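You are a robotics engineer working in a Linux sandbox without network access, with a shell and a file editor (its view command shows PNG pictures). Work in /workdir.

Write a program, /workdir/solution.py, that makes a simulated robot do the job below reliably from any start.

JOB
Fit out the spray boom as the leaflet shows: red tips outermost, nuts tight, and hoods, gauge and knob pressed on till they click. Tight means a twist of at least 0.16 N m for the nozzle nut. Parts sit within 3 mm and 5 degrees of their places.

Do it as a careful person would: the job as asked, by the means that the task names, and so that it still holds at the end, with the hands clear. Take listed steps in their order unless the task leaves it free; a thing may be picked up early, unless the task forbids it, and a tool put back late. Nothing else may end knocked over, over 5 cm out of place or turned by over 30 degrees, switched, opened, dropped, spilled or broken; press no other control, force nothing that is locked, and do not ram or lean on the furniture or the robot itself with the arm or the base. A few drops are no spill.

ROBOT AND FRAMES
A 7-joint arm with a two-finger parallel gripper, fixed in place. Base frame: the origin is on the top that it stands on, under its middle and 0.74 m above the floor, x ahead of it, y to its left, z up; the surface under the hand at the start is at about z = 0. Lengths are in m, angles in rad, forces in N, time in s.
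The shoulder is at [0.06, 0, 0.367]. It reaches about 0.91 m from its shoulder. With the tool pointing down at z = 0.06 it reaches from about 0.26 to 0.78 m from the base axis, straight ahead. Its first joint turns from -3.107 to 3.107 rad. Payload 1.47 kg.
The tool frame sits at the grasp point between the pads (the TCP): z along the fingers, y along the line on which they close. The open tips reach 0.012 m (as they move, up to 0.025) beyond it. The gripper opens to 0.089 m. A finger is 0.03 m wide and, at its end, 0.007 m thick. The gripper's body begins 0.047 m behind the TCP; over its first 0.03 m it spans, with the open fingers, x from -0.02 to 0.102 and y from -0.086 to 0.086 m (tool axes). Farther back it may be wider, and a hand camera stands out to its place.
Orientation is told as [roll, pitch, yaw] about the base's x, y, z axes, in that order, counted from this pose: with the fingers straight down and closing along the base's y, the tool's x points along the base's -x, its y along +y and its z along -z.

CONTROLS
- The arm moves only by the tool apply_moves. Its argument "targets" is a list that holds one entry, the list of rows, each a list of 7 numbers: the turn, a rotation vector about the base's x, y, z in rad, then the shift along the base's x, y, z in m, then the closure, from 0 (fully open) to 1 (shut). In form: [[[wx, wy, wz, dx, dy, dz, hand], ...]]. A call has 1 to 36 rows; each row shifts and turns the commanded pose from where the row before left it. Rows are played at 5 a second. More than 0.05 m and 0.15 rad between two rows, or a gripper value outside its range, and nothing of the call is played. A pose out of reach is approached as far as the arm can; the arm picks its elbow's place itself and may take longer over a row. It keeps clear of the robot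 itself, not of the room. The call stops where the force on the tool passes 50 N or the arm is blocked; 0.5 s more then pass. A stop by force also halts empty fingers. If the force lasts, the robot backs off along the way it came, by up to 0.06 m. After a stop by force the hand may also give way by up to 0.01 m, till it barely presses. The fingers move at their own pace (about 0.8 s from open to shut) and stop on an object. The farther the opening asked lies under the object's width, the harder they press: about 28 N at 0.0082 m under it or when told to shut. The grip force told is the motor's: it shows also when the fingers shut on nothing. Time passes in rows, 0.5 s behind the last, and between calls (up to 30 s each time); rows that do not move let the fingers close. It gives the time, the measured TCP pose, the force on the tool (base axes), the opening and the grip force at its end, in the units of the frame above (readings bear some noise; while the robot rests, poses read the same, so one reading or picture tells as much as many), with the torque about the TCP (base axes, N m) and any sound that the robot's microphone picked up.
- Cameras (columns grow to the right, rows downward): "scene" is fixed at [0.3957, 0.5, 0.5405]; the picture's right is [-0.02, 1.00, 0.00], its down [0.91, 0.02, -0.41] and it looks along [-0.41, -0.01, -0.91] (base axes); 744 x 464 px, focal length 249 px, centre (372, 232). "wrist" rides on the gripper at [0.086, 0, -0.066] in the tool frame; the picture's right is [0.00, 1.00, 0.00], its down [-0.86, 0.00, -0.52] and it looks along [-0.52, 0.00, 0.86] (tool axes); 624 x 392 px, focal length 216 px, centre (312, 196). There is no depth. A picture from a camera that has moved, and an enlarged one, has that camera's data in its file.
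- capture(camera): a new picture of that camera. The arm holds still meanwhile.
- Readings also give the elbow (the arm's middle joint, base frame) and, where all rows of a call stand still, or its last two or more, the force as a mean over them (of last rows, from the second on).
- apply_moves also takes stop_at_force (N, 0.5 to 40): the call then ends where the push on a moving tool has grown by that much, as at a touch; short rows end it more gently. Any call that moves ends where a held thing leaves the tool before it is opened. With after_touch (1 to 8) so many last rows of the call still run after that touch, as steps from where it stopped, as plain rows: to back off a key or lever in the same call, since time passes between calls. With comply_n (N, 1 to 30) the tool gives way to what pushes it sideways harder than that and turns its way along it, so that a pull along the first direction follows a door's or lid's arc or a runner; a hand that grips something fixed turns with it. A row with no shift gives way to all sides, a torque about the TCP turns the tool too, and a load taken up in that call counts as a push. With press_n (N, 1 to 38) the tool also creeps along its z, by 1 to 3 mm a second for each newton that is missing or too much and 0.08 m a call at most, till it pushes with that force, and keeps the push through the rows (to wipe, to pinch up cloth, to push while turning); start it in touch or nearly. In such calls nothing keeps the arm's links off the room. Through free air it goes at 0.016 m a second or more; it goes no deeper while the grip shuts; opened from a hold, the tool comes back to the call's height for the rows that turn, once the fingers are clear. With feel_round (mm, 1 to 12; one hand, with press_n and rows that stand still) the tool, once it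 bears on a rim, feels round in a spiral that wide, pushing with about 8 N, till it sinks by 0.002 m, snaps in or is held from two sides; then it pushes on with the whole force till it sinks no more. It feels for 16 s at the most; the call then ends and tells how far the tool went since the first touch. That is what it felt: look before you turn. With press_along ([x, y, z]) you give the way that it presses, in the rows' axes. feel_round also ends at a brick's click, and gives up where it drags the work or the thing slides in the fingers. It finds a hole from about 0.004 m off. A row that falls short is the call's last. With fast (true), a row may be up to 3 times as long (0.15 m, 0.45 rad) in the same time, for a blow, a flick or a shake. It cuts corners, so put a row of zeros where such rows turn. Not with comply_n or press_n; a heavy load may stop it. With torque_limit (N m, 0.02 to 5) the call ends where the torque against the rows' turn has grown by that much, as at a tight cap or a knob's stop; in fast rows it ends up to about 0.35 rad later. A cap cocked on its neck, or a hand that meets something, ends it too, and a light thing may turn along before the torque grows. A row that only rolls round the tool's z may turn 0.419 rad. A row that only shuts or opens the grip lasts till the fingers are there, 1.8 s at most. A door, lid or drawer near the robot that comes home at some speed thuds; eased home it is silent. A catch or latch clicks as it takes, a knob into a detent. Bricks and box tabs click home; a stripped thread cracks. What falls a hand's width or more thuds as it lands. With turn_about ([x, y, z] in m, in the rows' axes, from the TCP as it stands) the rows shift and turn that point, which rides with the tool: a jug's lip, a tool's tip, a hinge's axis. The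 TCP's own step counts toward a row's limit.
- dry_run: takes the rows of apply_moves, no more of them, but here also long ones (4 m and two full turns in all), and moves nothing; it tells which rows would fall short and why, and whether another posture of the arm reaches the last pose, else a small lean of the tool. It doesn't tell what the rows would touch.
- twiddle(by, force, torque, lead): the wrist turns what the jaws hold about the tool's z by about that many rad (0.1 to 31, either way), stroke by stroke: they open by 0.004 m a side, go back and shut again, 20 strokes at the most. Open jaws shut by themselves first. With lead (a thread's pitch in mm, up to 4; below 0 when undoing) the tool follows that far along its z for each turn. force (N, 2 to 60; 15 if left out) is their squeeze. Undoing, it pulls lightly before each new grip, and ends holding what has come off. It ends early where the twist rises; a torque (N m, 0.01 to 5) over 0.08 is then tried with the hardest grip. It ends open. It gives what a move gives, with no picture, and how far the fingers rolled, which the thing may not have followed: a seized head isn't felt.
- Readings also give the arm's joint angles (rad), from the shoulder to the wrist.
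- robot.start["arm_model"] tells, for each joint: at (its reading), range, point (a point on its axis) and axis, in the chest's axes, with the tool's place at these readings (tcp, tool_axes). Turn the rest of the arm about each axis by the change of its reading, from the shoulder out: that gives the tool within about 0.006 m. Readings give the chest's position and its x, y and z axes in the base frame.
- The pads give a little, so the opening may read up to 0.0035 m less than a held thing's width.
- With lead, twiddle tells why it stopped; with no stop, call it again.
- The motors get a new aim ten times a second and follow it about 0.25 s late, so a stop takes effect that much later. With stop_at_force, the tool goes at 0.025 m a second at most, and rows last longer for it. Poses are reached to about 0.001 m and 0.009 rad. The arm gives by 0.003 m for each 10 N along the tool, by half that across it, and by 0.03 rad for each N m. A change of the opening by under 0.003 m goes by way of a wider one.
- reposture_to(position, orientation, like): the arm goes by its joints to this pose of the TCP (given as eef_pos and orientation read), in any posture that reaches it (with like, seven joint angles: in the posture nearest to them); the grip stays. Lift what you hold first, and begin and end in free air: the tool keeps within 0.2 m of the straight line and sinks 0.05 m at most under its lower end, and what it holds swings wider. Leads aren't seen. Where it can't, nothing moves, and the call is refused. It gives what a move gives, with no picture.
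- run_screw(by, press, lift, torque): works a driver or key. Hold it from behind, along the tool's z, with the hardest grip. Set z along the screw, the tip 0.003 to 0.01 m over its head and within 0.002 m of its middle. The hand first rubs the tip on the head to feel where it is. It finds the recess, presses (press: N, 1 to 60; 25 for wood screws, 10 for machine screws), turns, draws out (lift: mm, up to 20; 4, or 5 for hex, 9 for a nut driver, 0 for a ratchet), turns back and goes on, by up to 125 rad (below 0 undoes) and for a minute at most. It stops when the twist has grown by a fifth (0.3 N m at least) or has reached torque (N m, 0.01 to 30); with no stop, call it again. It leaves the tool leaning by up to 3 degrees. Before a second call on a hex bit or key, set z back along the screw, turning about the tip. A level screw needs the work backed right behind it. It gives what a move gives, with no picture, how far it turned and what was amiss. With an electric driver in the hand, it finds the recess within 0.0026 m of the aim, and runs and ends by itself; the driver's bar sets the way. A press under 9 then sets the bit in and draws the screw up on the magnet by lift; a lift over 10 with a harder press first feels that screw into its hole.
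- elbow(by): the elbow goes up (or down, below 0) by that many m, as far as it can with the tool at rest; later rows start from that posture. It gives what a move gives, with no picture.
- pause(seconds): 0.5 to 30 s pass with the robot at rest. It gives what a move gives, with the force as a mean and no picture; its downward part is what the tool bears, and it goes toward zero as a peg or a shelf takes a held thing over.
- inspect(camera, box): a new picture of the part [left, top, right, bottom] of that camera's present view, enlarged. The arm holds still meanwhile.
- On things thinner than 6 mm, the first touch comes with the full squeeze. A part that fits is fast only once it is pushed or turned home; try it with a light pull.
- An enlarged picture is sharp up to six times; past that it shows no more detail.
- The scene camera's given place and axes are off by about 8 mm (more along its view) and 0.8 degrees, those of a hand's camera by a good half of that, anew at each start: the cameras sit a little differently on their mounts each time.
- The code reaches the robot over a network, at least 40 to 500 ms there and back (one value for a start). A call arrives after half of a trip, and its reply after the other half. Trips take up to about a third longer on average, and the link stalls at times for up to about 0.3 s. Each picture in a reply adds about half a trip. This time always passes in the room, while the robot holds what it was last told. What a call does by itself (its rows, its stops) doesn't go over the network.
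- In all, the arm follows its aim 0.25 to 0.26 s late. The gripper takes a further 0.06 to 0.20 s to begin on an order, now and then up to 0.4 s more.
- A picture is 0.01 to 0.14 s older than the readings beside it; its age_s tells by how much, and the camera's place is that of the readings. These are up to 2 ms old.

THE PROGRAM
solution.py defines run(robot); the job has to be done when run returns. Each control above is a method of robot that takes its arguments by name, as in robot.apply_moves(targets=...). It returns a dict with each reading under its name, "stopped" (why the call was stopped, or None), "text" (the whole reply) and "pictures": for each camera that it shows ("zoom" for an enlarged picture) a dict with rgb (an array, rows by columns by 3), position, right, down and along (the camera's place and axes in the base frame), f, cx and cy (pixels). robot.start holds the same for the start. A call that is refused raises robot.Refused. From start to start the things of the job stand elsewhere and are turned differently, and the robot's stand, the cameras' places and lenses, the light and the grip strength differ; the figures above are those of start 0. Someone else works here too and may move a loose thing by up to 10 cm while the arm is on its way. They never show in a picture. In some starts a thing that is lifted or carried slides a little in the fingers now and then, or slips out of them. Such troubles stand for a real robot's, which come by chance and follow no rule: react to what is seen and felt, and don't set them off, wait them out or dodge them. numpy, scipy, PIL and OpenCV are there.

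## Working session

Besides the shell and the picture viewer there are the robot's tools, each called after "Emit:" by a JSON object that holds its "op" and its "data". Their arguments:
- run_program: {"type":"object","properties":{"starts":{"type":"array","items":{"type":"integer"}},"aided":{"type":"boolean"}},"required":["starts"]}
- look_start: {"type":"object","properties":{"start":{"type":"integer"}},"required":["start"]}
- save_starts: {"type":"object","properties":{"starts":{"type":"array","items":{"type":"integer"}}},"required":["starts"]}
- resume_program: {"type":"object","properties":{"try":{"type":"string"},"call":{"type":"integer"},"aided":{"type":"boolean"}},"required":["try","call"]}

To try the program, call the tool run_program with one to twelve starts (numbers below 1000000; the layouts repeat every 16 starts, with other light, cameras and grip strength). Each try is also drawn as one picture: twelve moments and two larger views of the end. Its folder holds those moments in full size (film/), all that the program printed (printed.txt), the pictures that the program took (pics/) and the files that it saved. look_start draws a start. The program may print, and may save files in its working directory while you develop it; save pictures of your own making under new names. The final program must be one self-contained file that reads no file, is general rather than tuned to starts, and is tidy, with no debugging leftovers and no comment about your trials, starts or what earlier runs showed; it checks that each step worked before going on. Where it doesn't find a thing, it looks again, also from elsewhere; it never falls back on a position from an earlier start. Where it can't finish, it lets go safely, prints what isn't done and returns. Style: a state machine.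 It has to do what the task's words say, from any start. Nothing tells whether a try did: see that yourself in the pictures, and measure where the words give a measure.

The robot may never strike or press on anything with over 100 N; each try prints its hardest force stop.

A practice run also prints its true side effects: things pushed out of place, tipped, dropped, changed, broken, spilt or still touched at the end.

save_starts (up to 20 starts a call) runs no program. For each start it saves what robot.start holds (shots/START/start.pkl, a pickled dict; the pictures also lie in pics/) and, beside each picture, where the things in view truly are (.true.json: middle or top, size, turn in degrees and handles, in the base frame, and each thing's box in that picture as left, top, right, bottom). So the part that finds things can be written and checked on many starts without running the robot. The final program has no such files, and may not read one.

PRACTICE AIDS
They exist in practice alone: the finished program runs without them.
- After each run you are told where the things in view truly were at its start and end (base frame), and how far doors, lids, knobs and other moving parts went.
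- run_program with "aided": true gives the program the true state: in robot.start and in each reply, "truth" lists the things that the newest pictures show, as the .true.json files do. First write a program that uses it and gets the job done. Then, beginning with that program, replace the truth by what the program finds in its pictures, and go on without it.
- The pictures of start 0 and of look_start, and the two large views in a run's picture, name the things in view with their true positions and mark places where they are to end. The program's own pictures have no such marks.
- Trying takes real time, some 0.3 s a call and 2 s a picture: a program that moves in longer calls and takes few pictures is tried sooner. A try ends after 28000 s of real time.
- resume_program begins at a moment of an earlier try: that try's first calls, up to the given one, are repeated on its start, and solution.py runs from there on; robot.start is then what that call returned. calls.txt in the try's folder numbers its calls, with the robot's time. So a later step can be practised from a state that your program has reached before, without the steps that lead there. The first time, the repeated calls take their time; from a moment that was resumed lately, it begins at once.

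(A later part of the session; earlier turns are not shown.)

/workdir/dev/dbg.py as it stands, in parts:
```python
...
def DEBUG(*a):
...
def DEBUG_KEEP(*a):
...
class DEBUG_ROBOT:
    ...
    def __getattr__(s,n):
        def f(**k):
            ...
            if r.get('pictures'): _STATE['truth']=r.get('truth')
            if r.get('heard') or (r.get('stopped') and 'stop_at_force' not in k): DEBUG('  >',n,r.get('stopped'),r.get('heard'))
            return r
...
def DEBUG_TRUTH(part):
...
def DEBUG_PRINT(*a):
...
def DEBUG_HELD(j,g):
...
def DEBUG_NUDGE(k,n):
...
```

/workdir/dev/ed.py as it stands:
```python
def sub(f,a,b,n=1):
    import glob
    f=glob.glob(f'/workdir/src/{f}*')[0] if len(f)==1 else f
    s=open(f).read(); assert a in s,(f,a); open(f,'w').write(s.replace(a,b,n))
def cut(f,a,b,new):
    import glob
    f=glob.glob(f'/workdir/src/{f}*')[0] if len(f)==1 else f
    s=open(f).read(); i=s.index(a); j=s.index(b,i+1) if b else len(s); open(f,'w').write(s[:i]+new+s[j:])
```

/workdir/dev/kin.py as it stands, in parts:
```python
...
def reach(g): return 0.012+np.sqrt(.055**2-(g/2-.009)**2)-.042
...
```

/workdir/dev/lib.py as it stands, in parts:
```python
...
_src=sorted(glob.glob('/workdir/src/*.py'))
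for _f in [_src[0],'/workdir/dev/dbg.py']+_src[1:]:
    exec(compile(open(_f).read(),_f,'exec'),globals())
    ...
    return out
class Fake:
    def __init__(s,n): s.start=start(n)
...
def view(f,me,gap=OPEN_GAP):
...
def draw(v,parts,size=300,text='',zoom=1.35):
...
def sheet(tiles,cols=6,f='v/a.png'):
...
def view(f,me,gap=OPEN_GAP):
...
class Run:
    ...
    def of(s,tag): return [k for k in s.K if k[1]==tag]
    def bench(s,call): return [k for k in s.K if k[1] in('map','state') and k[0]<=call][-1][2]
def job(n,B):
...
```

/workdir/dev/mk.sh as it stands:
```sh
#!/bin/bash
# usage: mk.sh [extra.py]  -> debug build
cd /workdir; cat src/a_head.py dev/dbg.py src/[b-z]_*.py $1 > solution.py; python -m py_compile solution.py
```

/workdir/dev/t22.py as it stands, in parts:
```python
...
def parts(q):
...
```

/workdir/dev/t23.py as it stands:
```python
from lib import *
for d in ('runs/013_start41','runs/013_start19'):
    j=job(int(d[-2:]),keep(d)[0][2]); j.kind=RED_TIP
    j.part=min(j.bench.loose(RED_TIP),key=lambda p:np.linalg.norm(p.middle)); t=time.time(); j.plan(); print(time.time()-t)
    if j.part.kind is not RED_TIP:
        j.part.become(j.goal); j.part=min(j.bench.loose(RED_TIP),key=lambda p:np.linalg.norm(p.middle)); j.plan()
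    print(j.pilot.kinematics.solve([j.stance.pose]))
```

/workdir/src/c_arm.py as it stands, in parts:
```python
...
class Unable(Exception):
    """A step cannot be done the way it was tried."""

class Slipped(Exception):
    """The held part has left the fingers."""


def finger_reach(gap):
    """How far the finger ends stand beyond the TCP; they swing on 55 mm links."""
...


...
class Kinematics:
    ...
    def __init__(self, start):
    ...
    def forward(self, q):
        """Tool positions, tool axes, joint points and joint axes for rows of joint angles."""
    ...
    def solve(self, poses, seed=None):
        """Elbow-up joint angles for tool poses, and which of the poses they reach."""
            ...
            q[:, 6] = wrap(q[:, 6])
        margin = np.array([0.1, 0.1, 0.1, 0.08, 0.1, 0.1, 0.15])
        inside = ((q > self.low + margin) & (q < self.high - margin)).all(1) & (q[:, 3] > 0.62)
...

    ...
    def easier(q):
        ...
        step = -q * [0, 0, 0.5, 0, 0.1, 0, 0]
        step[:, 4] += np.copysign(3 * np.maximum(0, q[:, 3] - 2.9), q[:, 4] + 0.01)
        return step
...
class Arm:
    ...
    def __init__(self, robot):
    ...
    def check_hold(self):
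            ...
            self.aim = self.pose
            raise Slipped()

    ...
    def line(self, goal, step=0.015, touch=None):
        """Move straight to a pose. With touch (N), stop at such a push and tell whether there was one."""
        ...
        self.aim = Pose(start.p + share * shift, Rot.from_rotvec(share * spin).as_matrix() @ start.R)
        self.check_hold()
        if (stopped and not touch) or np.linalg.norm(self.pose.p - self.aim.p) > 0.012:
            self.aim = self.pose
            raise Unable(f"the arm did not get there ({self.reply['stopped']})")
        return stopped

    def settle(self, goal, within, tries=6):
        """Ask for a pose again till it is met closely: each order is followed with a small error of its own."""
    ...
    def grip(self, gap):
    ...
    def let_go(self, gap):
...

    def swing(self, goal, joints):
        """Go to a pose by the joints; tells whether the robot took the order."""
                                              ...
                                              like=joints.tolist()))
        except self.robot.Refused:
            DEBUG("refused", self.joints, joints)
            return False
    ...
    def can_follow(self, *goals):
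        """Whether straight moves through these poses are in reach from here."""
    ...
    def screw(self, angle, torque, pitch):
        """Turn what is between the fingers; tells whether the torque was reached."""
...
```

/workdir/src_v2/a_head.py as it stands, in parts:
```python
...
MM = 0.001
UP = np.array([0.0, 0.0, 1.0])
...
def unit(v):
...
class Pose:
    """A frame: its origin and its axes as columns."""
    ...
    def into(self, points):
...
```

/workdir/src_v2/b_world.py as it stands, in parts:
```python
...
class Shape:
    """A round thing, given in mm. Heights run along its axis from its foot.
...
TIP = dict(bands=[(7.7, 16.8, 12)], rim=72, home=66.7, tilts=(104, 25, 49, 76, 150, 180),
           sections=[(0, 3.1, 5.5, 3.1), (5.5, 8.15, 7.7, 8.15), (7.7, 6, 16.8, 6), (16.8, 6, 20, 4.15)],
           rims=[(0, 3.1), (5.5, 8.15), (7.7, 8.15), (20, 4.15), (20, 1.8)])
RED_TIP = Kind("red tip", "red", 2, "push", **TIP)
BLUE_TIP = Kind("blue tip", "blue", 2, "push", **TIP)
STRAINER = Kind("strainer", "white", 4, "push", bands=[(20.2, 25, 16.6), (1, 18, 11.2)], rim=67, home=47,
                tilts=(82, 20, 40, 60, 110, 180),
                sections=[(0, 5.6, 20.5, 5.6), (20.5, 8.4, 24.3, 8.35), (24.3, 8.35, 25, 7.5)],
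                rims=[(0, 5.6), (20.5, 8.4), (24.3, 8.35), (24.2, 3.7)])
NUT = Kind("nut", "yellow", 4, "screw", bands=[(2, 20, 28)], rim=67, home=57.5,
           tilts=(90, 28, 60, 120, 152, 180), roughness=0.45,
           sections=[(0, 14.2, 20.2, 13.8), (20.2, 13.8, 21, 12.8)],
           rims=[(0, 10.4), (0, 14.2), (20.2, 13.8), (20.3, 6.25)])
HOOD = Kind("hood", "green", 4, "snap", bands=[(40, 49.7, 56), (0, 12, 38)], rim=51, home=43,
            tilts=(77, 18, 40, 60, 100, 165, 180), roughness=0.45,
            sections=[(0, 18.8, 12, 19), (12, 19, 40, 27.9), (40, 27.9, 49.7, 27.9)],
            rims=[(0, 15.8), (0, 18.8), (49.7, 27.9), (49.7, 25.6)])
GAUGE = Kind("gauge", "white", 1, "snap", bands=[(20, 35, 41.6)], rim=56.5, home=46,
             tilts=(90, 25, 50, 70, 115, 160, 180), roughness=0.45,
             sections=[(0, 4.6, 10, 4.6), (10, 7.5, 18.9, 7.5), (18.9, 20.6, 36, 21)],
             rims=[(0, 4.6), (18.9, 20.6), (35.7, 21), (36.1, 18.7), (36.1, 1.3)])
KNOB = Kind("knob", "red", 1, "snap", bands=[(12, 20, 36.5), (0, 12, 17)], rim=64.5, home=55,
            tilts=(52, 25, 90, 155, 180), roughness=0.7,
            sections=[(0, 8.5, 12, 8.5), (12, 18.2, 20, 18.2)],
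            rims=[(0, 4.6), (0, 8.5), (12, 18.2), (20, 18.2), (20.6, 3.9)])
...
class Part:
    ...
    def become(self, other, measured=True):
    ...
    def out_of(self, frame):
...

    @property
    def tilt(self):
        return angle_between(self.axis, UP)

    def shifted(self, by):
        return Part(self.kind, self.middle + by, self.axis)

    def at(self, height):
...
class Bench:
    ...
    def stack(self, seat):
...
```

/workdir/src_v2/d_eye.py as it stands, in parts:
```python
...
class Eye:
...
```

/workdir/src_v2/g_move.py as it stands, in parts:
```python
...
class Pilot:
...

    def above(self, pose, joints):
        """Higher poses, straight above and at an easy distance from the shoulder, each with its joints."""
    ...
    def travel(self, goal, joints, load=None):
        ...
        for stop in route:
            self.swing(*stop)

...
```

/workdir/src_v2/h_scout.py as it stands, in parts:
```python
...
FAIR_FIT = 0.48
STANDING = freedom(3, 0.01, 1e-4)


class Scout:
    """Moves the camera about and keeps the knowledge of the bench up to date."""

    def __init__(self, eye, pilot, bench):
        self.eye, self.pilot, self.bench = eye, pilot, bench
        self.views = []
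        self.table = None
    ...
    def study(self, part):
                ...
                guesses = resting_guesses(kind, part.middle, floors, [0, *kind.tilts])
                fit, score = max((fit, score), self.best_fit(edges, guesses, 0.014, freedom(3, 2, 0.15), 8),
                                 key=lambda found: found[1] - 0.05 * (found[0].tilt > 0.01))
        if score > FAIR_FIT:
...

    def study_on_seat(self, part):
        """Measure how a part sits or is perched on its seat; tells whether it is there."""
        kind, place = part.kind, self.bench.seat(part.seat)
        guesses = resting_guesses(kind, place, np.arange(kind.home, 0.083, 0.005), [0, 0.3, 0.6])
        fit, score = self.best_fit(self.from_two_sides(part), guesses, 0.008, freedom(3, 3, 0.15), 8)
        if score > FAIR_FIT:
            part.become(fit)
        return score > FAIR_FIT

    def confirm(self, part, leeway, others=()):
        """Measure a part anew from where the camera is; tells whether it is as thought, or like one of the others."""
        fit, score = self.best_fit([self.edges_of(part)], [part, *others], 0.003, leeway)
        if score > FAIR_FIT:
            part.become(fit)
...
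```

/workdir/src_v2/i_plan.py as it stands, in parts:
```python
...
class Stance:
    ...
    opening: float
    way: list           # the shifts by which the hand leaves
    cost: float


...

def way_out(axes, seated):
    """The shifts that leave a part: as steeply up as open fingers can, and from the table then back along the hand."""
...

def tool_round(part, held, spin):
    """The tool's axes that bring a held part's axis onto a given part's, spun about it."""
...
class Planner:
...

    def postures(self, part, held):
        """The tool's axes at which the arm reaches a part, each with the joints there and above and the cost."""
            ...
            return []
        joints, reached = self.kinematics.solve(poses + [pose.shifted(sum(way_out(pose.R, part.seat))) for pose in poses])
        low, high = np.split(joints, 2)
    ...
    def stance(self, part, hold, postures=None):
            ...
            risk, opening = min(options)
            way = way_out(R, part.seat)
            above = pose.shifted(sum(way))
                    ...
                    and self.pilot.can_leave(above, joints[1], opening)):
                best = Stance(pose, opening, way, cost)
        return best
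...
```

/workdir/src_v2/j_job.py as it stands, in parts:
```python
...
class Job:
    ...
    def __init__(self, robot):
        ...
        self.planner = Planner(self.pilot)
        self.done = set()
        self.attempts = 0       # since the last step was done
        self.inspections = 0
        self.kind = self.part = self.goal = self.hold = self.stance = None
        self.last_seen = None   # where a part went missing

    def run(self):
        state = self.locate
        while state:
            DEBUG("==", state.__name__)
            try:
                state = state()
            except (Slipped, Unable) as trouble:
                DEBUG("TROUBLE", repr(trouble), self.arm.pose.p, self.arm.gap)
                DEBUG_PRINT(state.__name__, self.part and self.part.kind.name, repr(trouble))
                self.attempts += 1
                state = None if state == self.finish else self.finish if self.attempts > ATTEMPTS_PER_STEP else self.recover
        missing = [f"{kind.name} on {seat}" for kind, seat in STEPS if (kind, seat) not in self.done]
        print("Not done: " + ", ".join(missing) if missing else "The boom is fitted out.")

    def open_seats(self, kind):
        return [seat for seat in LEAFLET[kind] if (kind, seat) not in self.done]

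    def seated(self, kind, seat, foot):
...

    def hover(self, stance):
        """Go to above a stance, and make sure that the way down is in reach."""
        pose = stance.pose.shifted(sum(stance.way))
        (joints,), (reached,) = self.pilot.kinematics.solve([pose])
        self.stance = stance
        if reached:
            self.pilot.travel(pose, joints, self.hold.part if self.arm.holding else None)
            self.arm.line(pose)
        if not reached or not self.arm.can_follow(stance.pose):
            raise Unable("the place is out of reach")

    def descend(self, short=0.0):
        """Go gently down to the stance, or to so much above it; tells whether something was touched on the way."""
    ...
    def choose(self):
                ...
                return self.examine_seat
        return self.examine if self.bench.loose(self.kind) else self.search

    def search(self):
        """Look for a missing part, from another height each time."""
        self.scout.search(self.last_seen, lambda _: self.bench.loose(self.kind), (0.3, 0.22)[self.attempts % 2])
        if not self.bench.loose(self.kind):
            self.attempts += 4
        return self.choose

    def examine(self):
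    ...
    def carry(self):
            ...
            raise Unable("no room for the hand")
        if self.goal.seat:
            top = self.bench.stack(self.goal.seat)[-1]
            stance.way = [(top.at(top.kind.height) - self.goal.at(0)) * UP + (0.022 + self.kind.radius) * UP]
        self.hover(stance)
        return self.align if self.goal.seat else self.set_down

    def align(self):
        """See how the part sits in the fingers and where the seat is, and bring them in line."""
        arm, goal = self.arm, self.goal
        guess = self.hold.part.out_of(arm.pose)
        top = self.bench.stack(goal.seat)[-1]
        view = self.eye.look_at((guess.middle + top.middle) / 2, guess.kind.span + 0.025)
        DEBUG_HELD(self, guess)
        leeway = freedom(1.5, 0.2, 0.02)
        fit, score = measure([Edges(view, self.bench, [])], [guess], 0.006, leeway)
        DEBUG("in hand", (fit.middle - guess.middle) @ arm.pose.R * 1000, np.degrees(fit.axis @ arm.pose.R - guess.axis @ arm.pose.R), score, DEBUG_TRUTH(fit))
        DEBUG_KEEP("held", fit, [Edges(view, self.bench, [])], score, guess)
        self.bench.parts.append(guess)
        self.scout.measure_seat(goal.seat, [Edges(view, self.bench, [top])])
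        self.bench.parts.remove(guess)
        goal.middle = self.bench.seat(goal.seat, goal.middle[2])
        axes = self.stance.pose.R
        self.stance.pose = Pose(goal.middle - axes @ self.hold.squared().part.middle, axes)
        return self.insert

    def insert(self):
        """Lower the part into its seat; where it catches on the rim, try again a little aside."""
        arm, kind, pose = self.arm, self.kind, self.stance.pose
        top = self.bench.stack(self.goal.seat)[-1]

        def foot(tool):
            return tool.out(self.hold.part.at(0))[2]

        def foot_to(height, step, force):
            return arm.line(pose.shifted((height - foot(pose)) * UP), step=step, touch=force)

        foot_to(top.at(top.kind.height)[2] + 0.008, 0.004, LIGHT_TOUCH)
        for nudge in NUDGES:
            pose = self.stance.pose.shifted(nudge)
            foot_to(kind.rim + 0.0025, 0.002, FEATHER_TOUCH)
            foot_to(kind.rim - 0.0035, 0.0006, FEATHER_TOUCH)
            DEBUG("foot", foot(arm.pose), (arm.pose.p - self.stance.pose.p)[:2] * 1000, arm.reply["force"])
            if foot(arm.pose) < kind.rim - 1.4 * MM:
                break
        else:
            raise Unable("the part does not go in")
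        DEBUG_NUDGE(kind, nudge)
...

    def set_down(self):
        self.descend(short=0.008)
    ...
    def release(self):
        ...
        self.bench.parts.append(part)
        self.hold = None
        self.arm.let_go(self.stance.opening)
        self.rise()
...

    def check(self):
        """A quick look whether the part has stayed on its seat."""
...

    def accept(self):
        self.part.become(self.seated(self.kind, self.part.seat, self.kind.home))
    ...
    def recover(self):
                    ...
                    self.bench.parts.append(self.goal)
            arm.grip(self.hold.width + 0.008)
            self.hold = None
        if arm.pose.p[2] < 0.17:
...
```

```bash
cd /workdir && cat > dev/t29.py <<'E'
from lib import *
def held_data(pat='runs/017_*'):
    out=[]
    for d in sorted(glob.glob(pat)):
        r=Run(d)
        for k in r.of('held'):
            v=r.view(k[3][0]); g=k[5]; B=r.bench(k[0]); R=v.tool.R
            t=[x for x in v.truth if 'centre' in x and g.kind.name.split()[-1] in x['name']]
            if not t: continue
            x=min(t,key=lambda x:np.linalg.norm(g.middle-x['centre'])); tr=np.array(x['centre'])
            if np.linalg.norm(tr-g.middle)>.01: continue
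            B.parts=[p for p in B.parts if p.seat]
            out.append((v,g,tr,B,x))
    return out
def axes(v,g):
    R=v.tool.R; ray=unit(g.middle-v.camera.p); return np.stack([np.cross(R[:,1],ray),R[:,1],ray])
def fr(v,g,s=(2,.7,6),t=.03):
    f=np.zeros((4,6)); f[:3,:3]=axes(v,g)*np.array(s)[:,None]*MM; f[3,3:]=v.tool.R[:,1]*t; return f
if __name__=='__main__':
    H=held_data('runs/017_start9[68]'); T=[]
    for K in (STRAINER,BLUE_TIP,NUT):
        for v,g,tr,B,x in [h for h in H if h[1].kind is K][::3][:2]:
            fit,s=measure([Edges(v,B,[])],[Part(K,tr,g.axis)],.001,fr(v,g,(1,1,.01),.001))
            T.append(draw(v,[fit],450,f'{s:.2f}',1.15))
    sheet(T,3)
E
python dev/t29.py
```

```text
(no output)
```

View /workdir/v/a.png

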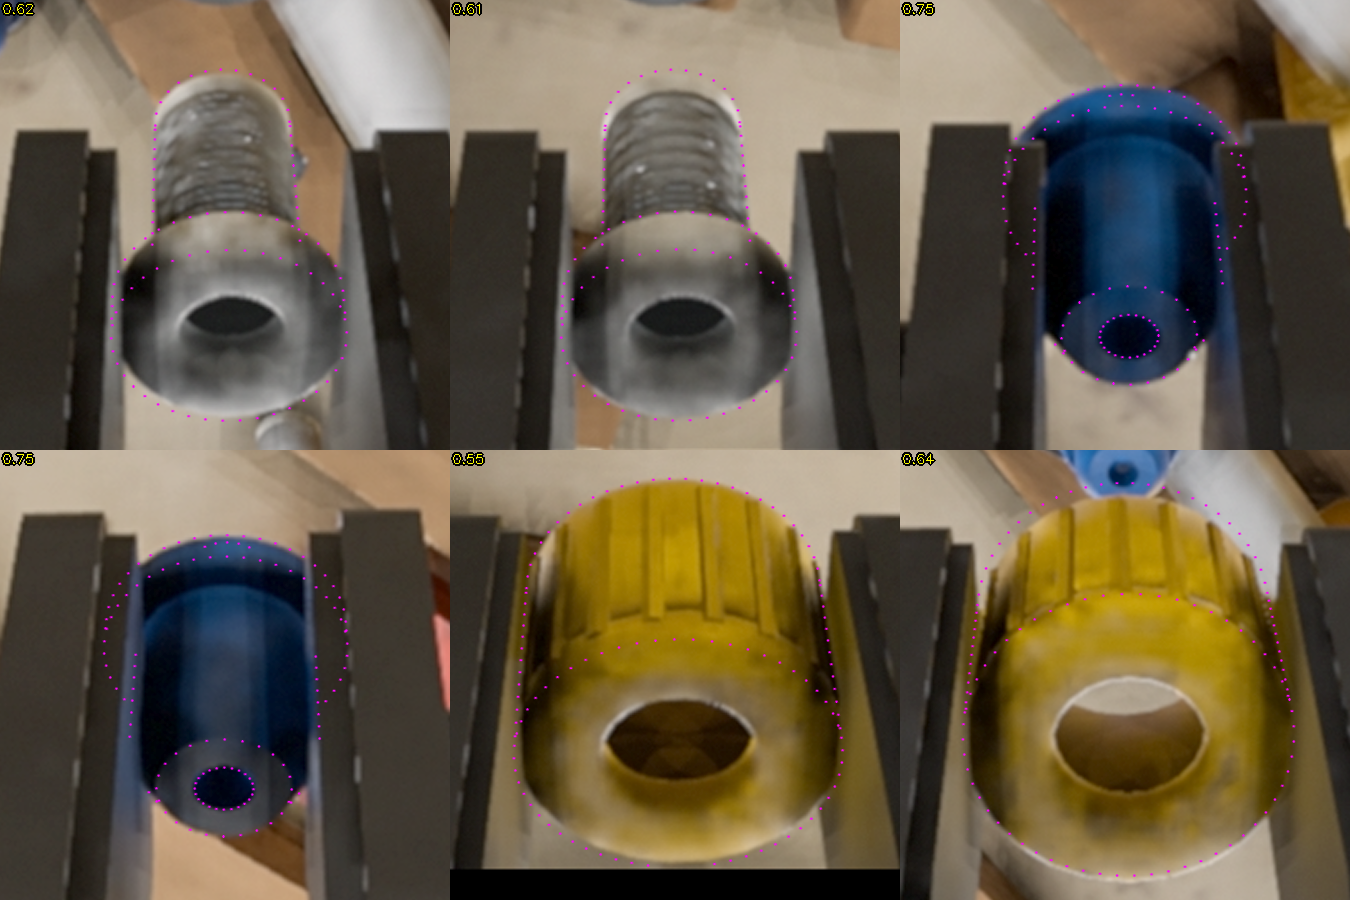

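```bash
cd /workdir && cat > dev/t30.py <<'E'
from t29 import *
which=sys.argv[1]
H=held_data()
SH={'STRAINER':(STRAINER,[0,5.6,5.6,20.5,8.4,24.3,8.35],lambda z0,a,b,z1,c,z2,d:([(z0,a,z1,b),(z1,c,z2,d),(z2,d,25,7)],[(z0,a),(z1,c),(z2,d),(24.2,3.7)])),
 'NUT':(NUT,[0,14.2,20.2,13.8],lambda z0,a,z1,b:([(z0,a,z1,b),(z1,b,21,12)],[(z0,10.4),(z0,a),(z1,b),(20.3,6.25)])),
 'TIP':(BLUE_TIP,[5.5,8.15,7.7,6,16.8,4.15,1.8],lambda z0,a,z1,b,z2,c,d:([(0,3.1,z0,3.1),(z0,a,z1,a),(z1,b,z2,b),(z2,b,20,c)],[(0,3.1),(z0,a),(z1,a),(20,c),(20,d)]))}
K,x,mk=SH[which]; x=np.array(x,float)
data=[(Edges(v,B,[]),Part(K,tr,g.axis),v) for v,g,tr,B,_ in H if g.kind is K or (K is BLUE_TIP and g.kind is RED_TIP)]
def put(x): s,r=mk(*x); Shape.__init__(K,s,r,K.roughness/MM)
def score(x):
    put(x); return np.mean([refine([e],g,fr(v,g,(.7,.7,.01),.001))[1] for e,g,v in data[::2]])
def report():
    put(x); a=[]
    for e,g,v in data:
        fit,s=measure([e],[g],.004,fr(v,g)); a.append([*axes(v,g)@(fit.middle-g.middle)*1e3,s])
    a=np.array(a); print(which,x.round(2),a.mean(0).round(2),a.std(0).round(2),flush=True)
best=score(x); report()
for st in (.4,.2,.2,.1):
    for i in range(len(x)):
        for s in (st,-st):
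            y=x.copy(); y[i]+=s
            if y[i]>=0 and (b:=score(y))>best: best,x=b,y; break
    report()
E
(OMP_NUM_THREADS=1 python dev/t30.py STRAINER & OMP_NUM_THREADS=1 python dev/t30.py NUT; wait; python dev/t30.py TIP)
```

```text
NUT [ 0.  14.2 20.2 13.8] [-0.55 -0.09  2.96  0.73] [0.39 0.61 0.99 0.05]
STRAINER [ 0.    5.6   5.6  20.5   8.4  24.3   8.35] [-0.09  0.07  2.62  0.68] [0.44 0.44 0.96 0.05]
NUT [ 0.4 13.8 19.8 13.8] [-0.31  0.    0.62  0.76] [0.33 0.36 0.58 0.03]
STRAINER [ 0.4   5.6   5.6  20.5   8.   24.3   7.95] [-0.02  0.1   0.01  0.72] [0.41 0.41 0.87 0.06]
NUT [ 0.6 13.8 19.8 13.8] [-0.26  0.01  0.34  0.76] [0.33 0.37 0.61 0.03]
NUT [ 0.6 13.8 19.8 13.8] [-0.26  0.01  0.34  0.76] [0.33 0.37 0.61 0.03]
STRAINER [ 0.6   5.6   5.6  20.3   8.   24.5   7.95] [0.06 0.09 0.6  0.73] [0.35 0.42 0.78 0.05]
NUT [ 0.5 13.7 19.8 13.8] [-0.25  0.    0.2   0.76] [0.33 0.38 0.62 0.03]
STRAINER [ 0.6   5.6   5.6  20.3   8.   24.5   7.95] [0.06 0.09 0.6  0.73] [0.35 0.42 0.78 0.05]
STRAINER [ 0.7   5.6   5.6  20.3   8.   24.5   7.85] [0.02 0.09 0.19 0.73] [0.35 0.42 1.   0.05]
TIP [ 5.5   8.15  7.7   6.   16.8   4.15  1.8 ] [0.   0.05 1.34 0.79] [0.36 0.4  0.74 0.04]
TIP [ 5.9   8.15  8.1   6.4  17.2   4.15  1.8 ] [ 0.13  0.05 -0.12  0.8 ] [0.36 0.39 0.71 0.05]
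TIP [ 5.7   8.15  8.3   6.6  17.4   4.15  1.8 ] [0.06 0.05 0.68 0.81] [0.36 0.38 0.62 0.04]
TIP [ 5.7   8.15  8.3   6.6  17.4   4.15  1.8 ] [0.06 0.05 0.68 0.81] [0.36 0.38 0.62 0.04]
TIP [ 5.8   8.15  8.3   6.7  17.5   4.15  1.8 ] [0.08 0.05 0.28 0.81] [0.36 0.39 0.62 0.05]
```

```bash
cd /workdir/dev && python - <<'E'
from ed import *
sub('b','''                sections=[(0, 5.6, 20.5, 5.6), (20.5, 8.4, 24.3, 8.35), (24.3, 8.35, 25, 7.5)],
                rims=[(0, 5.6), (20.5, 8.4), (24.3, 8.35), (24.2, 3.7)])''','''                sections=[(0, 4.9, 0.5, 5.6), (0.5, 5.6, 20.4, 5.6), (20.4, 8, 24.3, 7.95), (24.3, 7.95, 25, 7)],
                rims=[(0.5, 5.6), (20.4, 8), (24.3, 7.95), (24.2, 3.7)])''')
sub('b','bands=[(20.2, 25, 16.6), (1, 18, 11.2)]','bands=[(20.2, 25, 16), (1, 18, 11.2)]')
sub('b','''           sections=[(0, 14.2, 20.2, 13.8), (20.2, 13.8, 21, 12.8)],
           rims=[(0, 10.4), (0, 14.2), (20.2, 13.8), (20.3, 6.25)])''','''           sections=[(0, 13.1, 0.5, 13.8), (0.5, 13.8, 19.8, 13.8), (19.8, 13.8, 21, 12)],
           rims=[(0, 10.4), (0.5, 13.8), (19.8, 13.8), (20.3, 6.25)])''')
sub('b','''           sections=[(0, 3.1, 5.5, 3.1), (5.5, 8.15, 7.7, 8.15), (7.7, 6, 16.8, 6), (16.8, 6, 20, 4.15)],
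           rims=[(0, 3.1), (5.5, 8.15), (7.7, 8.15), (20, 4.15), (20, 1.8)])''','''           sections=[(0, 3.1, 5.7, 3.1), (5.7, 8, 7.7, 8), (7.7, 6, 16.8, 6), (16.8, 6, 20, 4.15)],
           rims=[(0, 3.1), (5.7, 8), (7.7, 8), (20, 4.15), (20, 1.8)])''')
E
cd .. && cat > dev/t31.py <<'E'
from t29 import *
D={}
for d in sorted(glob.glob('runs/017_*')):
    r=Run(d)
    for k in r.of('held'):
        v=r.view(k[3][0]); g=k[5]; B=r.bench(k[0]); B.parts=[p for p in B.parts if p.seat]
        fit,s=measure([Edges(v,B,[])],[g],.005,freedom(2.5,2.5,float(sys.argv[1])))
        e=axes(v,g)@(fit.at(0)-g.at(0))*1e3
        D.setdefault(g.kind.name,[]).append([*e,s])
        if np.hypot(e[0],e[2])>1.6: print(d[-3:],k[0],g.kind.name,e.round(1),((fit.at(0)-g.at(0))@v.tool.R*1e3).round(1),round(s,2))
for k,a in D.items(): a=np.array(a); print(k,len(a),'mean',a.mean(0).round(2),'sd',a.std(0).round(2))
E
python dev/t31.py 0.03; python - <<'E'
import re,glob
D={}
for f in sorted(glob.glob('/workdir/runs/017_*/log.txt')):
    for l in open(f):
        l=l.split('] ',1)[-1]
        if l.startswith('PLAN'): k=l[5:].split(' ->')[0].split()[-1]; seq=[]
        if l.startswith('foot'):
            seq.append(round(float(l.split()[1])*1e3,1))
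            if l.count('[')==1: D.setdefault(k,[]).append(seq)
for k in D: print(k,sorted(s[-2] for s in D[k])[-12:],[s for s in D[k] if len(s)>2])
E
```

```text
100 106 strainer [-0.1  0.5  2. ] [-1.4  0.5  1.5] 0.68
100 240 red tip [-1.3  0.   1.2] [-1.8  0.  -0.2] 0.67
104 214 strainer [ 1.4 -0.2 -2.1] [ 2.4 -0.2 -0.8] 0.77
strainer 48 mean [-0.12 -0.03 -0.24  0.74] sd [0.33 0.25 0.69 0.05]
red tip 20 mean [-0.02 -0.    0.19  0.79] sd [0.38 0.3  0.6  0.06]
blue tip 20 mean [ 0.12 -0.08 -0.14  0.8 ] sd [0.27 0.38 0.58 0.04]
nut 40 mean [-0.37  0.02  0.52  0.76] sd [0.21 0.24 0.48 0.03]
hood 40 mean [-0.01 -0.05 -0.54  0.88] sd [0.23 0.22 0.28 0.03]
gauge 10 mean [-0.36 -0.08  0.3   0.76] sd [0.29 0.26 0.44 0.03]
knob 10 mean [-0.09 -0.    0.37  0.68] sd [0.23 0.33 0.54 0.04]
strainer [63.8, 63.9, 64.0, 64.0, 64.1, 64.3, 64.6, 64.7, 64.8, 64.8, 65.0, 65.3] [[66.1, 66.6, 65.0, 48.4]]
tip [68.9, 69.0, 69.0, 69.0, 69.0, 69.1, 69.2, 69.2, 69.4, 69.4, 69.7, 70.5] [[71.0, 70.7, 70.8, 70.8, 70.5, 70.5]]
nut [64.3, 64.3, 64.3, 64.3, 64.4, 64.4, 64.4, 64.5, 64.5, 64.7, 64.9, 65.3] [[65.6, 64.2, 64.2], [66.0, 64.4, 64.4], [65.8, 64.5, 64.4], [65.9, 64.7, 64.6]]
hood [48.6, 48.6, 48.7, 48.8, 48.8, 48.9, 49.0, 49.1, 49.1, 49.2, 49.3, 49.4] [[77.7, 48.1, 38.2], [78.3, 77.7, 76.4, 48.4, 38.0]]
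gauge [52.6, 52.7, 52.9, 53.1, 53.3, 53.3, 53.4, 53.5, 54.8, 55.0] [[55.4, 52.6, 44.7]]
knob [60.7, 60.7, 60.9, 60.9, 61.1, 61.6, 62.4, 62.8, 62.9, 63.0] [[63.2, 61.6, 51.9], [64.5, 62.9, 52.8], [63.6, 63.7, 64.1, 63.9, 62.8, 51.1], [63.7, 60.7, 52.1]]
```

```bash
cd /workdir/dev && python - <<'E'
from ed import *
sub('c','np.copysign(3 * np.maximum(0, q[:, 3] - 2.9), q[:, 4] + 0.01)','np.copysign(np.clip(14 * (q[:, 3] - 3.05), 0, 0.9), q[:, 4] + 0.01)')
sub('c','0.1, 0.1, 0.1, 0.08, 0.1','0.1, 0.1, 0.1, 0.04, 0.1')
sub('c','''        self.check_hold()
        if (stopped and not touch) or''','''        self.check_hold()
        if stopped and "left the tool" in self.reply["stopped"] and not self.holding:
            self.aim = self.pose
            return self.line(goal, step, touch)
        if (stopped and not touch) or''')
sub('c','''        except self.robot.Refused:
            DEBUG("refused", self.joints, joints)''','''        except self.robot.Refused as DEBUG_why:
            DEBUG("refused", self.joints, joints, DEBUG_why)''')
cut('g','    def swing(self, goal, joints):','    def above(','''    def swing(self, goal, joints, start):
        """Go to a pose by the joints. Where that is refused, a long way is halved and a short one is gone straight."""
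        if self.arm.swing(goal, joints):
            return
        if abs(joints - start).max() < 0.4:
            self.arm.line(goal, step=0.03)
            return
        halfway = (start + joints) / 2
        (tcp,), (tool,), _, _ = self.kinematics.forward(halfway[None])
        self.swing(Pose(tcp, tool), halfway, start)
        self.swing(goal, joints, halfway)

''')
sub('g','self.swing(*stop)','self.swing(*stop, self.arm.joints)')
# planner
sub('i','''    way: list           # the shifts by which the hand leaves
''','''    way: list           # the shifts by which the hand leaves
    joints: np.ndarray  # at the end of that way
''')
cut('i','def way_out(axes, seated):','def tool_round','')
sub('i','''    def postures(self, part, held):''','''    def way_out(self, axes, part):
        """The shifts that leave a part: as steeply up as open fingers can, and from the table then back along the hand."""
        steep = unit(UP - axes[2, 1] * axes[:, 1])
        if part.seat:
            top = max(thing.top for thing in self.bench.stack(part.seat) if thing is not part)
            return [(top - part.at(0)[2] + 0.022 + 0.7 * part.kind.radius) * steep]
        return [HOVER * steep] if axes[2, 2] < -0.99 else [0.3 * HOVER * steep, -0.7 * HOVER * axes[:, 2]]

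    def postures(self, part, held):''')
sub('i','''        joints, reached = self.kinematics.solve(poses + [pose.shifted(sum(way_out(pose.R, part.seat))) for pose in poses])''','''        joints, reached = self.kinematics.solve(poses + [pose.shifted(sum(self.way_out(pose.R, part))) for pose in poses])''')
sub('i','way = way_out(R, part.seat)','way = self.way_out(R, part)')
sub('i','Stance(pose, opening, way, cost)','Stance(pose, opening, way, joints[1], cost)')
sub('b','''    def shifted(self, by):
        return Part(self.kind''','''    @property
    def top(self):
        return self.at(self.kind.height)[2]

    def shifted(self, by):
        return Part(self.kind''')
cut('h','    def study_on_seat(','    def confirm(','''    def study_on_seat(self, part):
        """Measure how a part sits or is perched on its seat; tells whether it is there."""
        kind, place, edges = part.kind, self.bench.seat(part.seat), self.from_two_sides(part)
        floors = np.arange(kind.home, 0.083, 0.005)
        fit, score = self.best_fit(edges, resting_guesses(kind, place, floors, [0]), 0.003, freedom(1, 3, 0.01))
        if score < GOOD_FIT:
            perched = self.best_fit(edges, resting_guesses(kind, place, floors, [0, 0.3, 0.6]), 0.008, LYING, 8)
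            fit, score = max((fit, score), perched, key=likelihood)
        if score > FAIR_FIT:
            part.become(fit)
        return score > FAIR_FIT

''')
sub('h','''                fit, score = max((fit, score), self.best_fit(edges, guesses, 0.014, freedom(3, 2, 0.15), 8),
                                 key=lambda found: found[1] - 0.05 * (found[0].tilt > 0.01))''','''                fit, score = max((fit, score), self.best_fit(edges, guesses, 0.014, LYING, 8), key=likelihood)''')
sub('h','''STANDING = freedom(3, 0.01, 1e-4)
''','''STANDING = freedom(3, 0.01, 1e-4)
LYING = freedom(3, 2, 0.15)


def likelihood(found):
    """A fit's score, less a little where the part is not upright: such a guess has more ways to fit by chance."""
    part, score = found
    return score - 0.05 * (part.tilt > 0.03)
''')
# job
cut('j','    def run(self):','    def open_seats','''    def run(self):
        state = self.locate
        while state:
            DEBUG("==", state.__name__)
            try:
                state = state()
            except self.troubles as trouble:
                DEBUG("TROUBLE", repr(trouble), self.arm.pose.p, self.arm.gap)
                print(f"{state.__name__}: {trouble}")
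                self.attempts += 1
                state = None if state == self.finish else self.recover
            if state and self.attempts > 2 * ATTEMPTS_PER_STEP:
                state = self.finish
        missing = [f"{kind.name} on {seat}" for kind, seat in STEPS if (kind, seat) not in self.done]
        print("Not done: " + ", ".join(missing) if missing else "The boom is fitted out.")

''')
sub('j','''        self.done = set()
''','''        self.troubles = (Unable, robot.Refused)
        self.done = set()
''')
cut('c','class Slipped(Exception):','def finger_reach','')
sub('c','raise Slipped()','raise Unable("the part has slipped out of the fingers")')
cut('j','    def hover(self, stance):','    def descend','''    def hover(self, stance):
        """Go to above a stance, and make sure that the way down is in reach."""
        self.stance, pose = stance, stance.pose.shifted(sum(stance.way))
        self.pilot.travel(pose, stance.joints, self.hold.part if self.arm.holding else None)
        self.arm.line(pose)
        if not self.arm.can_follow(stance.pose):
            raise Unable("the place is out of reach")

''')
sub('j','''        if self.goal.seat:
            top = self.bench.stack(self.goal.seat)[-1]
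            stance.way = [(top.at(top.kind.height) - self.goal.at(0)) * UP + (0.022 + self.kind.radius) * UP]
''','')
cut('j','    def align(self):','    def set_down','''    def align(self):
        """See whether the part has slid in the fingers and where the seat is, and bring them in line."""
        arm, bench, goal = self.arm, self.bench, self.goal
        held, top = self.hold.part.out_of(arm.pose), bench.stack(goal.seat)[-1]
        view = self.eye.look_at((held.middle + top.middle) / 2, held.kind.span + 0.028)
        DEBUG_HELD(self, held)
        fit, score = measure([Edges(view, bench, [])], [held], 0.006, freedom(2.5, 2.5, 0.04))
        DEBUG_KEEP("held", fit, [Edges(view, self.bench, [])], score, held)
        DEBUG("in hand", (fit.at(0) - held.at(0)) @ arm.pose.R * 1000, score, DEBUG_TRUTH(fit))
        if score > FAIR_FIT:
            slide = (fit.at(0) - held.at(0)) @ arm.pose.R * [1, 0, 1]
            self.hold.part = self.hold.part.shifted(slide * (slide @ slide) / (slide @ slide + MM ** 2))
        bench.parts.append(held)
        self.scout.measure_seat(goal.seat, [Edges(view, bench, [top])])
        bench.parts.remove(held)
        goal.middle = bench.seat(goal.seat, goal.middle[2])
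        axes = self.stance.pose.R
        self.stance.pose = Pose(goal.middle - axes @ self.hold.squared().part.middle, axes)
        return self.insert

    def insert(self):
        """Lower the part into its seat; where it catches on the rim, try again a little aside."""
        arm, kind, foot = self.arm, self.kind, self.hold.part.at(0)

        def lower(pose, height, step, force):
            """Take the part's foot toward a height; gives the height that it gets to."""
            arm.line(pose.shifted((height - pose.out(foot)[2]) * UP), step=step, touch=force)
            DEBUG("foot", height, arm.pose.out(foot)[2], (arm.pose.p - self.stance.pose.p)[:2] * 1000, arm.reply["force"])
            return arm.pose.out(foot)[2]

        lower(self.stance.pose, max(thing.top for thing in self.bench.stack(self.goal.seat)) + 0.007, 0.004, LIGHT_TOUCH)
        for nudge in NUDGES:
            pose = self.stance.pose.shifted(nudge)
            lower(pose, kind.rim + 0.003, 0.002, FEATHER_TOUCH)
            if lower(pose, kind.rim - 0.0035, 0.0006, FEATHER_TOUCH) > kind.rim - 0.0014:
                continue
            beyond, force = (0.008, SNAP_FORCE) if kind.fitting == "snap" else (0.002, LIGHT_TOUCH)
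            if lower(pose, kind.home - beyond, 0.0015, force) < (kind.rim + kind.home) / 2 or kind.fitting == "screw":
                DEBUG_NUDGE(kind, nudge)
                return self.release
        raise Unable("the part does not go in")

''')
cut('j','    def check(self):','    def accept','''    def sits_square(self):
        offset = self.part.at(0) - self.bench.seat(self.part.seat, self.kind.rim)
        DEBUG("judge", offset * 1000, np.degrees(self.part.tilt))
        return np.linalg.norm(offset[:2]) < 0.004 and offset[2] < 0.002 and self.part.tilt < 0.17

    def check(self):
        """A quick look whether the part has stayed on its seat."""
        home = self.seated(self.kind, self.part.seat, self.kind.home)
        there = self.scout.confirm(self.part, freedom(0.7, 2, 0.02), [home])
        return self.fasten if there and self.sits_square() else self.examine_seat

    def examine_seat(self):
        """A close look at the seat. A part that is only perched on it counts as loose again."""
        if not self.scout.study_on_seat(self.part):
            self.forget(self.part)
        elif self.sits_square():
            return self.fasten
        DEBUG_PRINT("not seated", self.kind.name)
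        self.part.seat = None
        return self.choose

    def fasten(self):
        part, kind = self.part, self.kind
        part.become(self.seated(kind, part.seat, np.clip(part.at(0)[2], kind.home, kind.rim - 0.002)))
        return self.tighten if kind.fitting == "screw" else self.accept if "snap" in self.arm.sounds else self.press

    def stand_over(self, height, gap):
        """Go to above the seated part, to bring the finger ends to this height on it. The hand leans only if it must."""
        for lean in np.radians([0, 2, -2, 4, -4, 7, -7]):
            axis = np.array([np.sin(lean), 0, -np.cos(lean)])
            held = Part(self.kind, finger_reach(gap) * UP + (self.kind.height / 2 - height) * axis, axis)
            if stance := self.planner.stance(self.part, Hold(held, gap)):
                self.hover(stance)
                return stance
        raise Unable("no room for the hand")

    def tighten(self):
        arm = self.arm
        stance = self.stand_over(0.005, self.kind.bands[0, 2])
        arm.grip(stance.opening)
        if self.descend():
            raise Unable("something is under the fingers")
        arm.settle(stance.pose, 0.6 * MM)
        tight = any(arm.screw(26, NUT_TORQUE, NUT_PITCH) for _ in range(3))
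        self.rise()
        if not tight:
            raise Unable("the nut does not get tight")
        return self.press

    def press(self):
        """Press the part home with the finger ends, and feel how high it then stands."""
        arm, kind = self.arm, self.kind
        gap = 0.002 if kind.fitting == "push" else kind.bands[0, 2] - 0.0095
        pose = self.stand_over(kind.height + 0.012, gap).pose
        arm.grip(gap)
        home = kind.home + kind.height + finger_reach(gap)
        if not self.descend():
            arm.line(pose.shifted((home - 0.011 - pose.p[2]) * UP), step=0.0015,
                     touch=SNAP_FORCE if kind.fitting == "snap" else FIRM_TOUCH)
        proud = arm.pose.p[2] - home
        DEBUG("proud", proud * 1000, arm.reply["force"])
        self.rise()
        if abs(proud) > 0.0022:
            raise Unable("the part is not at its height")
        return self.accept

''')
sub('j','''            arm.grip(self.hold.width + 0.008)
            self.hold = None''','''            self.hold = None
            arm.let_go(max(arm.gap, self.stance.opening))''')
sub('j','''        return self.examine if self.bench.loose(self.kind) else self.search

    def search(self):
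        """Look for a missing part, from another height each time."""
        self.scout.search(self.last_seen, lambda _: self.bench.loose(self.kind), (0.3, 0.22)[self.attempts % 2])
        if not self.bench.loose(self.kind):
            self.attempts += 4
        return self.choose
''','''        return self.examine if self.all_there() else self.search

    def all_there(self):
        return len(self.bench.loose(self.kind)) >= len(self.open_seats(self.kind))

    def search(self):
        """Look for a missing part, from another height each time."""
        self.searches += 1
        self.scout.search(self.last_seen, lambda _: self.all_there(), (0.21, 0.28)[self.searches % 2])
        if not self.bench.loose(self.kind):
            self.attempts += 4
        return self.examine
''')
sub('j','        self.inspections = 0\n','        self.searches = self.inspections = 0\n')
sub('/workdir/dev/dbg.py',"""or (r.get('stopped') and 'stop_at_force' not in k)""","""or (r.get('stopped') and 'as much as was asked' not in r['stopped'])""")
E
cd .. && python dev/t25.py && python - <<'E'
import sys; sys.path.insert(0,'dev')
from lib import *
for k in (NUT,STRAINER,RED_TIP):
    h=holds(k,0,0.0)[0]; print(h.part.at(0)-[0,0,finger_reach(h.width)])
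E
python dev/t20.py 2>&1 | grep -v "# plan" | cut -c1-150; python dev/t23.py | cut -c1-200
```

```text
runs/013_start36 strainer [-0.1177  0.1048  0.0191] [-0.2883  0.1571  0.9446] robot [-0.2793 -0.2203  0.    ]
    nozzle 1 slant -18 foot [ 7.   0.  17.5] hc 0.04 lean 1 play 12 cost 0.61 askew -0 | lean 18 dir [-0.309   0.0001 -0.9511] cost 0.43 q [-1.5  0.2 
    nozzle 4 slant 18 foot [-7.   0.  17.5] hc 0.04 lean 1 play 12 cost 0.59 askew 0 | lean 18 dir [ 0.1615  0.2634 -0.9511] cost 0.45 q [-0.6  0.4  0
runs/013_start36 red tip [-0.1603 -0.0058  0.0073] [-0.9136 -0.3351 -0.2302] robot [-0.2793 -0.2203  0.    ]
    nozzle 1 NONE 4.3
    nozzle 4 slant 102 foot [-26.   0.  -5.] hc 2.76 lean 1 play 12 cost 0.31 askew 12 | lean 90 dir [ 0.8909 -0.4542 -0.    ] cost 3.68 q [ 0.1  1.2 
runs/013_start37 red tip [-0.0765 -0.0101  0.0073] [ 0.977  -0.0011 -0.2132] robot [-0.2878 -0.1885  0.    ]
    nozzle 1 slant 102 foot [-26.   0.  -5.] hc 2.76 lean 0 play 12 cost 0.08 askew 12 | lean 90 dir [ 0.7607 -0.6492 -0.    ] cost 3.77 q [ 0.4  0.9 
    nozzle 4 slant 102 foot [-26.   0.  -5.] hc 2.76 lean 0 play 12 cost 0.08 askew 12 | lean 90 dir [ 0.6497 -0.7602 -0.    ] cost 3.73 q [ 0.7  1.4 
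runs/013_start43 red tip [-0.0558  0.0098  0.0069] [-0.9634  0.1608 -0.2143] robot [-0.2693 -0.2295  0.    ]
    nozzle 1 NONE 4.4
    nozzle 4 slant 102 foot [-26.   0.  -5.] hc 2.76 lean 0 play 12 cost 0.86 askew 12 | lean 90 dir [ 0.7073 -0.707  -0.    ] cost 3.58 q [ 1.6  1.5 Traceback (most recent call last):
  File "/workdir/dev/t25.py", line 3, in <module>
    r=Run(f'runs/017_start{n}'); j=job(n,r.bench(9999)); P=j.planner; pil=j.pilot
                                   ~~~^^^^^^^^^^^^^^^^^
  File "/workdir/dev/lib.py", line 67, in job
    j=Job(Fake(n)); j.bench.__dict__.update(B.__dict__)
  File "/workdir/src/j_job.py", line 27, in __init__
    self.troubles = (Unable, robot.Refused)
                             ^^^^^^^^^^^^^
AttributeError: 'Fake' object has no attribute 'Refused'
Traceback (most recent call last):
  File "/workdir/dev/t23.py", line 3, in <module>
    j=job(int(d[-2:]),keep(d)[0][2]); j.kind=RED_TIP
  File "/workdir/dev/lib.py", line 67, in job
    j=Job(Fake(n)); j.bench.__dict__.update(B.__dict__)
  File "/workdir/src/j_job.py", line 27, in __init__
    self.troubles = (Unable, robot.Refused)
                             ^^^^^^^^^^^^^
AttributeError: 'Fake' object has no attribute 'Refused'
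```

```bash
cd /workdir && sed -i 's/^class Fake:/class Fake:\n    Refused=KeyError/' dev/lib.py && python dev/t25.py | cut -c1-150 && python - <<'E'
import sys; sys.path.insert(0,'dev')
from lib import *
for k in (NUT,STRAINER,RED_TIP):
    h=holds(k,0,0.0)[0]; print(h.part.at(0)-[0,0,finger_reach(h.width)])
E
python dev/t23.py | cut -c1-200
```

```text
104 73
[-0.06 -0.23  0.51  3.08  0.4   0.29 -0.02] 3.07 1 [0.05, 0.05] True
[-0.06 -0.23  0.51  3.08  0.4   0.29 -0.34] 3.07 1 [0.05, 0.05] True
[-0.06 -0.23  0.51  3.08  0.4   0.29 -0.65] 3.07 1 [0.05, 0.05] True
[-0.06 -0.23  0.51  3.08  0.4   0.29 -0.97] 3.07 1 [0.05, 0.05] True
[-0.06 -0.23  0.51  3.08  0.4   0.29 -1.28] 3.07 1 [0.05, 0.05] True
105 74
[-1.12 -0.49  1.13  3.1   1.07  0.51 -0.03] 3.09 1 [0.05, 0.0155] False
[-1.12 -0.49  1.13  3.1   1.07  0.51 -0.34] 3.09 1 [0.05, 0.0155] False
[-1.12 -0.49  1.13  3.1   1.07  0.51 -0.66] 3.09 1 [0.05, 0.0155] False
[-1.12 -0.49  1.13  3.1   1.07  0.51 -0.97] 3.09 1 [0.05, 0.0155] False
[-1.12 -0.49  1.13  3.1   1.07  0.51 -1.29] 3.09 1 [0.05, 0.0155] False
[0.    0.    0.006]
[0.     0.     0.0186]
[0.     0.     0.0093]
  # plan red tip 4.2614
  # PLAN red tip -> nozzle 1 tilt 0->0 slant -24 foot [ 5.   0.  11.7] hc 1.25 lean 24 play 12 cost 2.42
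15.507161855697632
(array([[-0.3667,  0.2276, -0.1034,  3.0351, -0.8844,  0.3178,  0.1925]]), array([ True]))
  # plan red tip 3.0365
  # PLAN red tip -> nozzle 1 tilt 0->0 slant -24 foot [ 5.   0.  10.2] hc 0.92 lean 24 play 12 cost 1.53
10.926380634307861
(array([[-0.4921,  0.2473, -0.0984,  2.9928, -1.0724,  0.3437,  0.1836]]), array([ True]))
```

```bash
cd /workdir && sed -i 's/self.stand_over(0.005, /self.stand_over(0.006, /' src/j_job.py && cat > dev/t32.py <<'E'
from lib import *
for n in (104,105):
    r=Run(f'runs/017_start{n}'); j=job(n,r.bench(0) if 0 else r.B); P=j.planner; pil=j.pilot
    j.hover=lambda s:None
    for kind in (STRAINER,RED_TIP,NUT,HOOD):
        j.kind=kind; j.part=j.seated(kind,'nozzle 1',kind.home); j.bench.parts.append(j.part)
        for what,h,gap in [('press',kind.height+.012,.002 if kind.fitting=='push' else kind.bands[0,2]-.0095)]+[('tighten',.006,.028)]*(kind is NUT):
            try:
                s=j.stand_over(h,gap); print(n,kind.name,what,'lean',np.degrees(np.arccos(-s.pose.R[2,2])).round(1),s.joints.round(2),round(s.cost,2),round(pil.arm_room(s.joints),3))
            except Unable as e: print(n,kind.name,what,e)
E
python dev/t32.py
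```

```text
104 strainer press lean 0.0 [ 0.05 -0.53  0.37  3.07  0.33  0.6   0.02] 0.47 0.05
104 red tip press lean 0.0 [ 0.05 -0.53  0.37  3.07  0.33  0.6   0.09] 0.49 0.05
104 nut press lean 0.0 [ 0.23 -0.61  0.11  3.06  0.1   0.69  0.24] 0.48 0.05
104 nut tighten lean 0.0 [ 0.01 -0.49  0.42  3.07  0.37  0.56 -0.09] 0.31 0.05
104 hood press lean 0.0 [ 0.31 -0.74  0.    3.   -0.    0.88  0.31] 0.48 0.05
105 strainer press lean 2.0 [ 0.23 -0.81 -0.87  3.09 -0.85  0.88  2.86] 1.29 0.05
105 red tip press lean 2.0 [ 0.23 -0.81 -0.87  3.09 -0.85  0.88  2.86] 1.31 0.05
105 nut press lean 2.0 [ 0.14 -0.87 -0.71  3.08 -0.69  0.95  2.77] 1.31 0.05
105 nut tighten lean 2.0 [ 0.3  -0.86 -0.99  3.1  -0.99  0.91  2.39] 1.14 0.05
105 hood press lean 2.0 [-0.01 -0.99 -0.45  3.07 -0.47  1.06  1.63] 1.39 0.05
```

```bash
cd /workdir && sed -i 's/0, 0.9), q\[:, 4\] + 0.01)/0, 0.9), q[:, 4] - 0.01)/' src/c_arm.py && python dev/t32.py && cat > dev/x_drop.py <<'E'


class DropJob(Job):
    """practice harness: lets the first part of each kind go in mid-air, to exercise the recovery"""
    dropped=None
    def carry(self):
        if self.dropped is None:
            self.dropped=[]; self.rng=np.random.default_rng(int(self.scene['rgb'].sum()))
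        if self.goal.seat and self.dropped.count(self.kind)<DROPS.get(self.kind,0) and getattr(self,'step_dropped',-1)!=len(self.done):
            self.dropped.append(self.kind); self.step_dropped=len(self.done); u=self.rng.random()
            if u>.75: Job.carry(self)
            elif u>.3:
                s=self.planner.stance(self.goal,self.hold.squared())
                route=self.pilot.route((self.arm.pose,self.arm.joints),(s.pose.shifted(sum(s.way)),s.joints),hand_points(self.arm.gap,self.hold.part))
                qs=[self.arm.joints]+[q for _,q in route]; i=int(np.argmax([abs(b-a).max() for a,b in zip(qs,qs[1:])]))
                for stop in route[:i]: self.pilot.swing(*stop,self.arm.joints)
                q=qs[i]+self.rng.uniform(.1,.9)*(qs[i+1]-qs[i]); (t,),(R,),_,_=self.pilot.kinematics.forward(q[None]); self.pilot.swing(Pose(t,R),q,self.arm.joints)
            DEBUG('TESTDROP',self.kind.name,self.bench.boom.into(self.arm.pose.p))
            self.arm.let_go(self.arm.gap+.008); self.arm.grip(self.hold.width-SQUEEZE)
            raise Unable('test drop')
        return Job.carry(self)
    def choose(self):
        if self.attempts>=9 and self.kind and not self.arm.holding:
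            seat=self.open_seats(self.kind)[-1]; DEBUG_PRINT('GIVE UP',self.kind.name)
            self.done|={s for s in STEPS if s[1]==seat}; self.attempts=0
        return Job.choose(self)
    def inspect(self): return self.finish

DROPS={STRAINER:2,RED_TIP:1,BLUE_TIP:1,NUT:2,HOOD:2,GAUGE:1,KNOB:1}
def run(robot):
    global print
    _print=print
    print=lambda *a: (_print if any(w in str(a) for w in ('GIVE','Not done','fitted')) else lambda *a:0)(*a)
    DropJob(DEBUG_ROBOT(robot)).run()
E
sed -i 's/    _print=print/    import builtins; _print=builtins.print/' dev/x_drop.py; dev/mk.sh
```

```text
104 strainer press lean 0.0 [ 0.57 -0.53 -0.37  3.07 -0.33  0.6  -0.03] 0.47 0.05
104 red tip press lean 0.0 [ 0.57 -0.53 -0.37  3.07 -0.33  0.6  -0.03] 0.49 0.05
104 nut press lean 0.0 [ 0.39 -0.61 -0.11  3.06 -0.1   0.69 -0.18] 0.48 0.05
104 nut tighten lean 0.0 [ 0.6  -0.49 -0.42  3.07 -0.37  0.56  0.08] 0.31 0.05
104 hood press lean 0.0 [ 0.31 -0.74  0.    3.   -0.    0.88 -0.24] 0.48 0.05
105 strainer press lean 0.0 [ 0.29 -0.95 -1.02  3.09 -0.99  0.97  0.01] 1.11 0.05
105 red tip press lean 0.0 [ 0.29 -0.95 -1.02  3.09 -0.99  0.97 -0.07] 1.13 0.05
105 nut press lean 0.0 [ 0.22 -0.99 -0.86  3.09 -0.84  1.03 -0.07] 1.12 0.05
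105 nut tighten lean 2.0 [ 0.3  -0.86 -0.99  3.1  -0.99  0.91  2.39] 1.14 0.05
105 hood press lean 2.0 [-0.01 -0.99 -0.45  3.07 -0.47  1.06  1.63] 1.39 0.05
```

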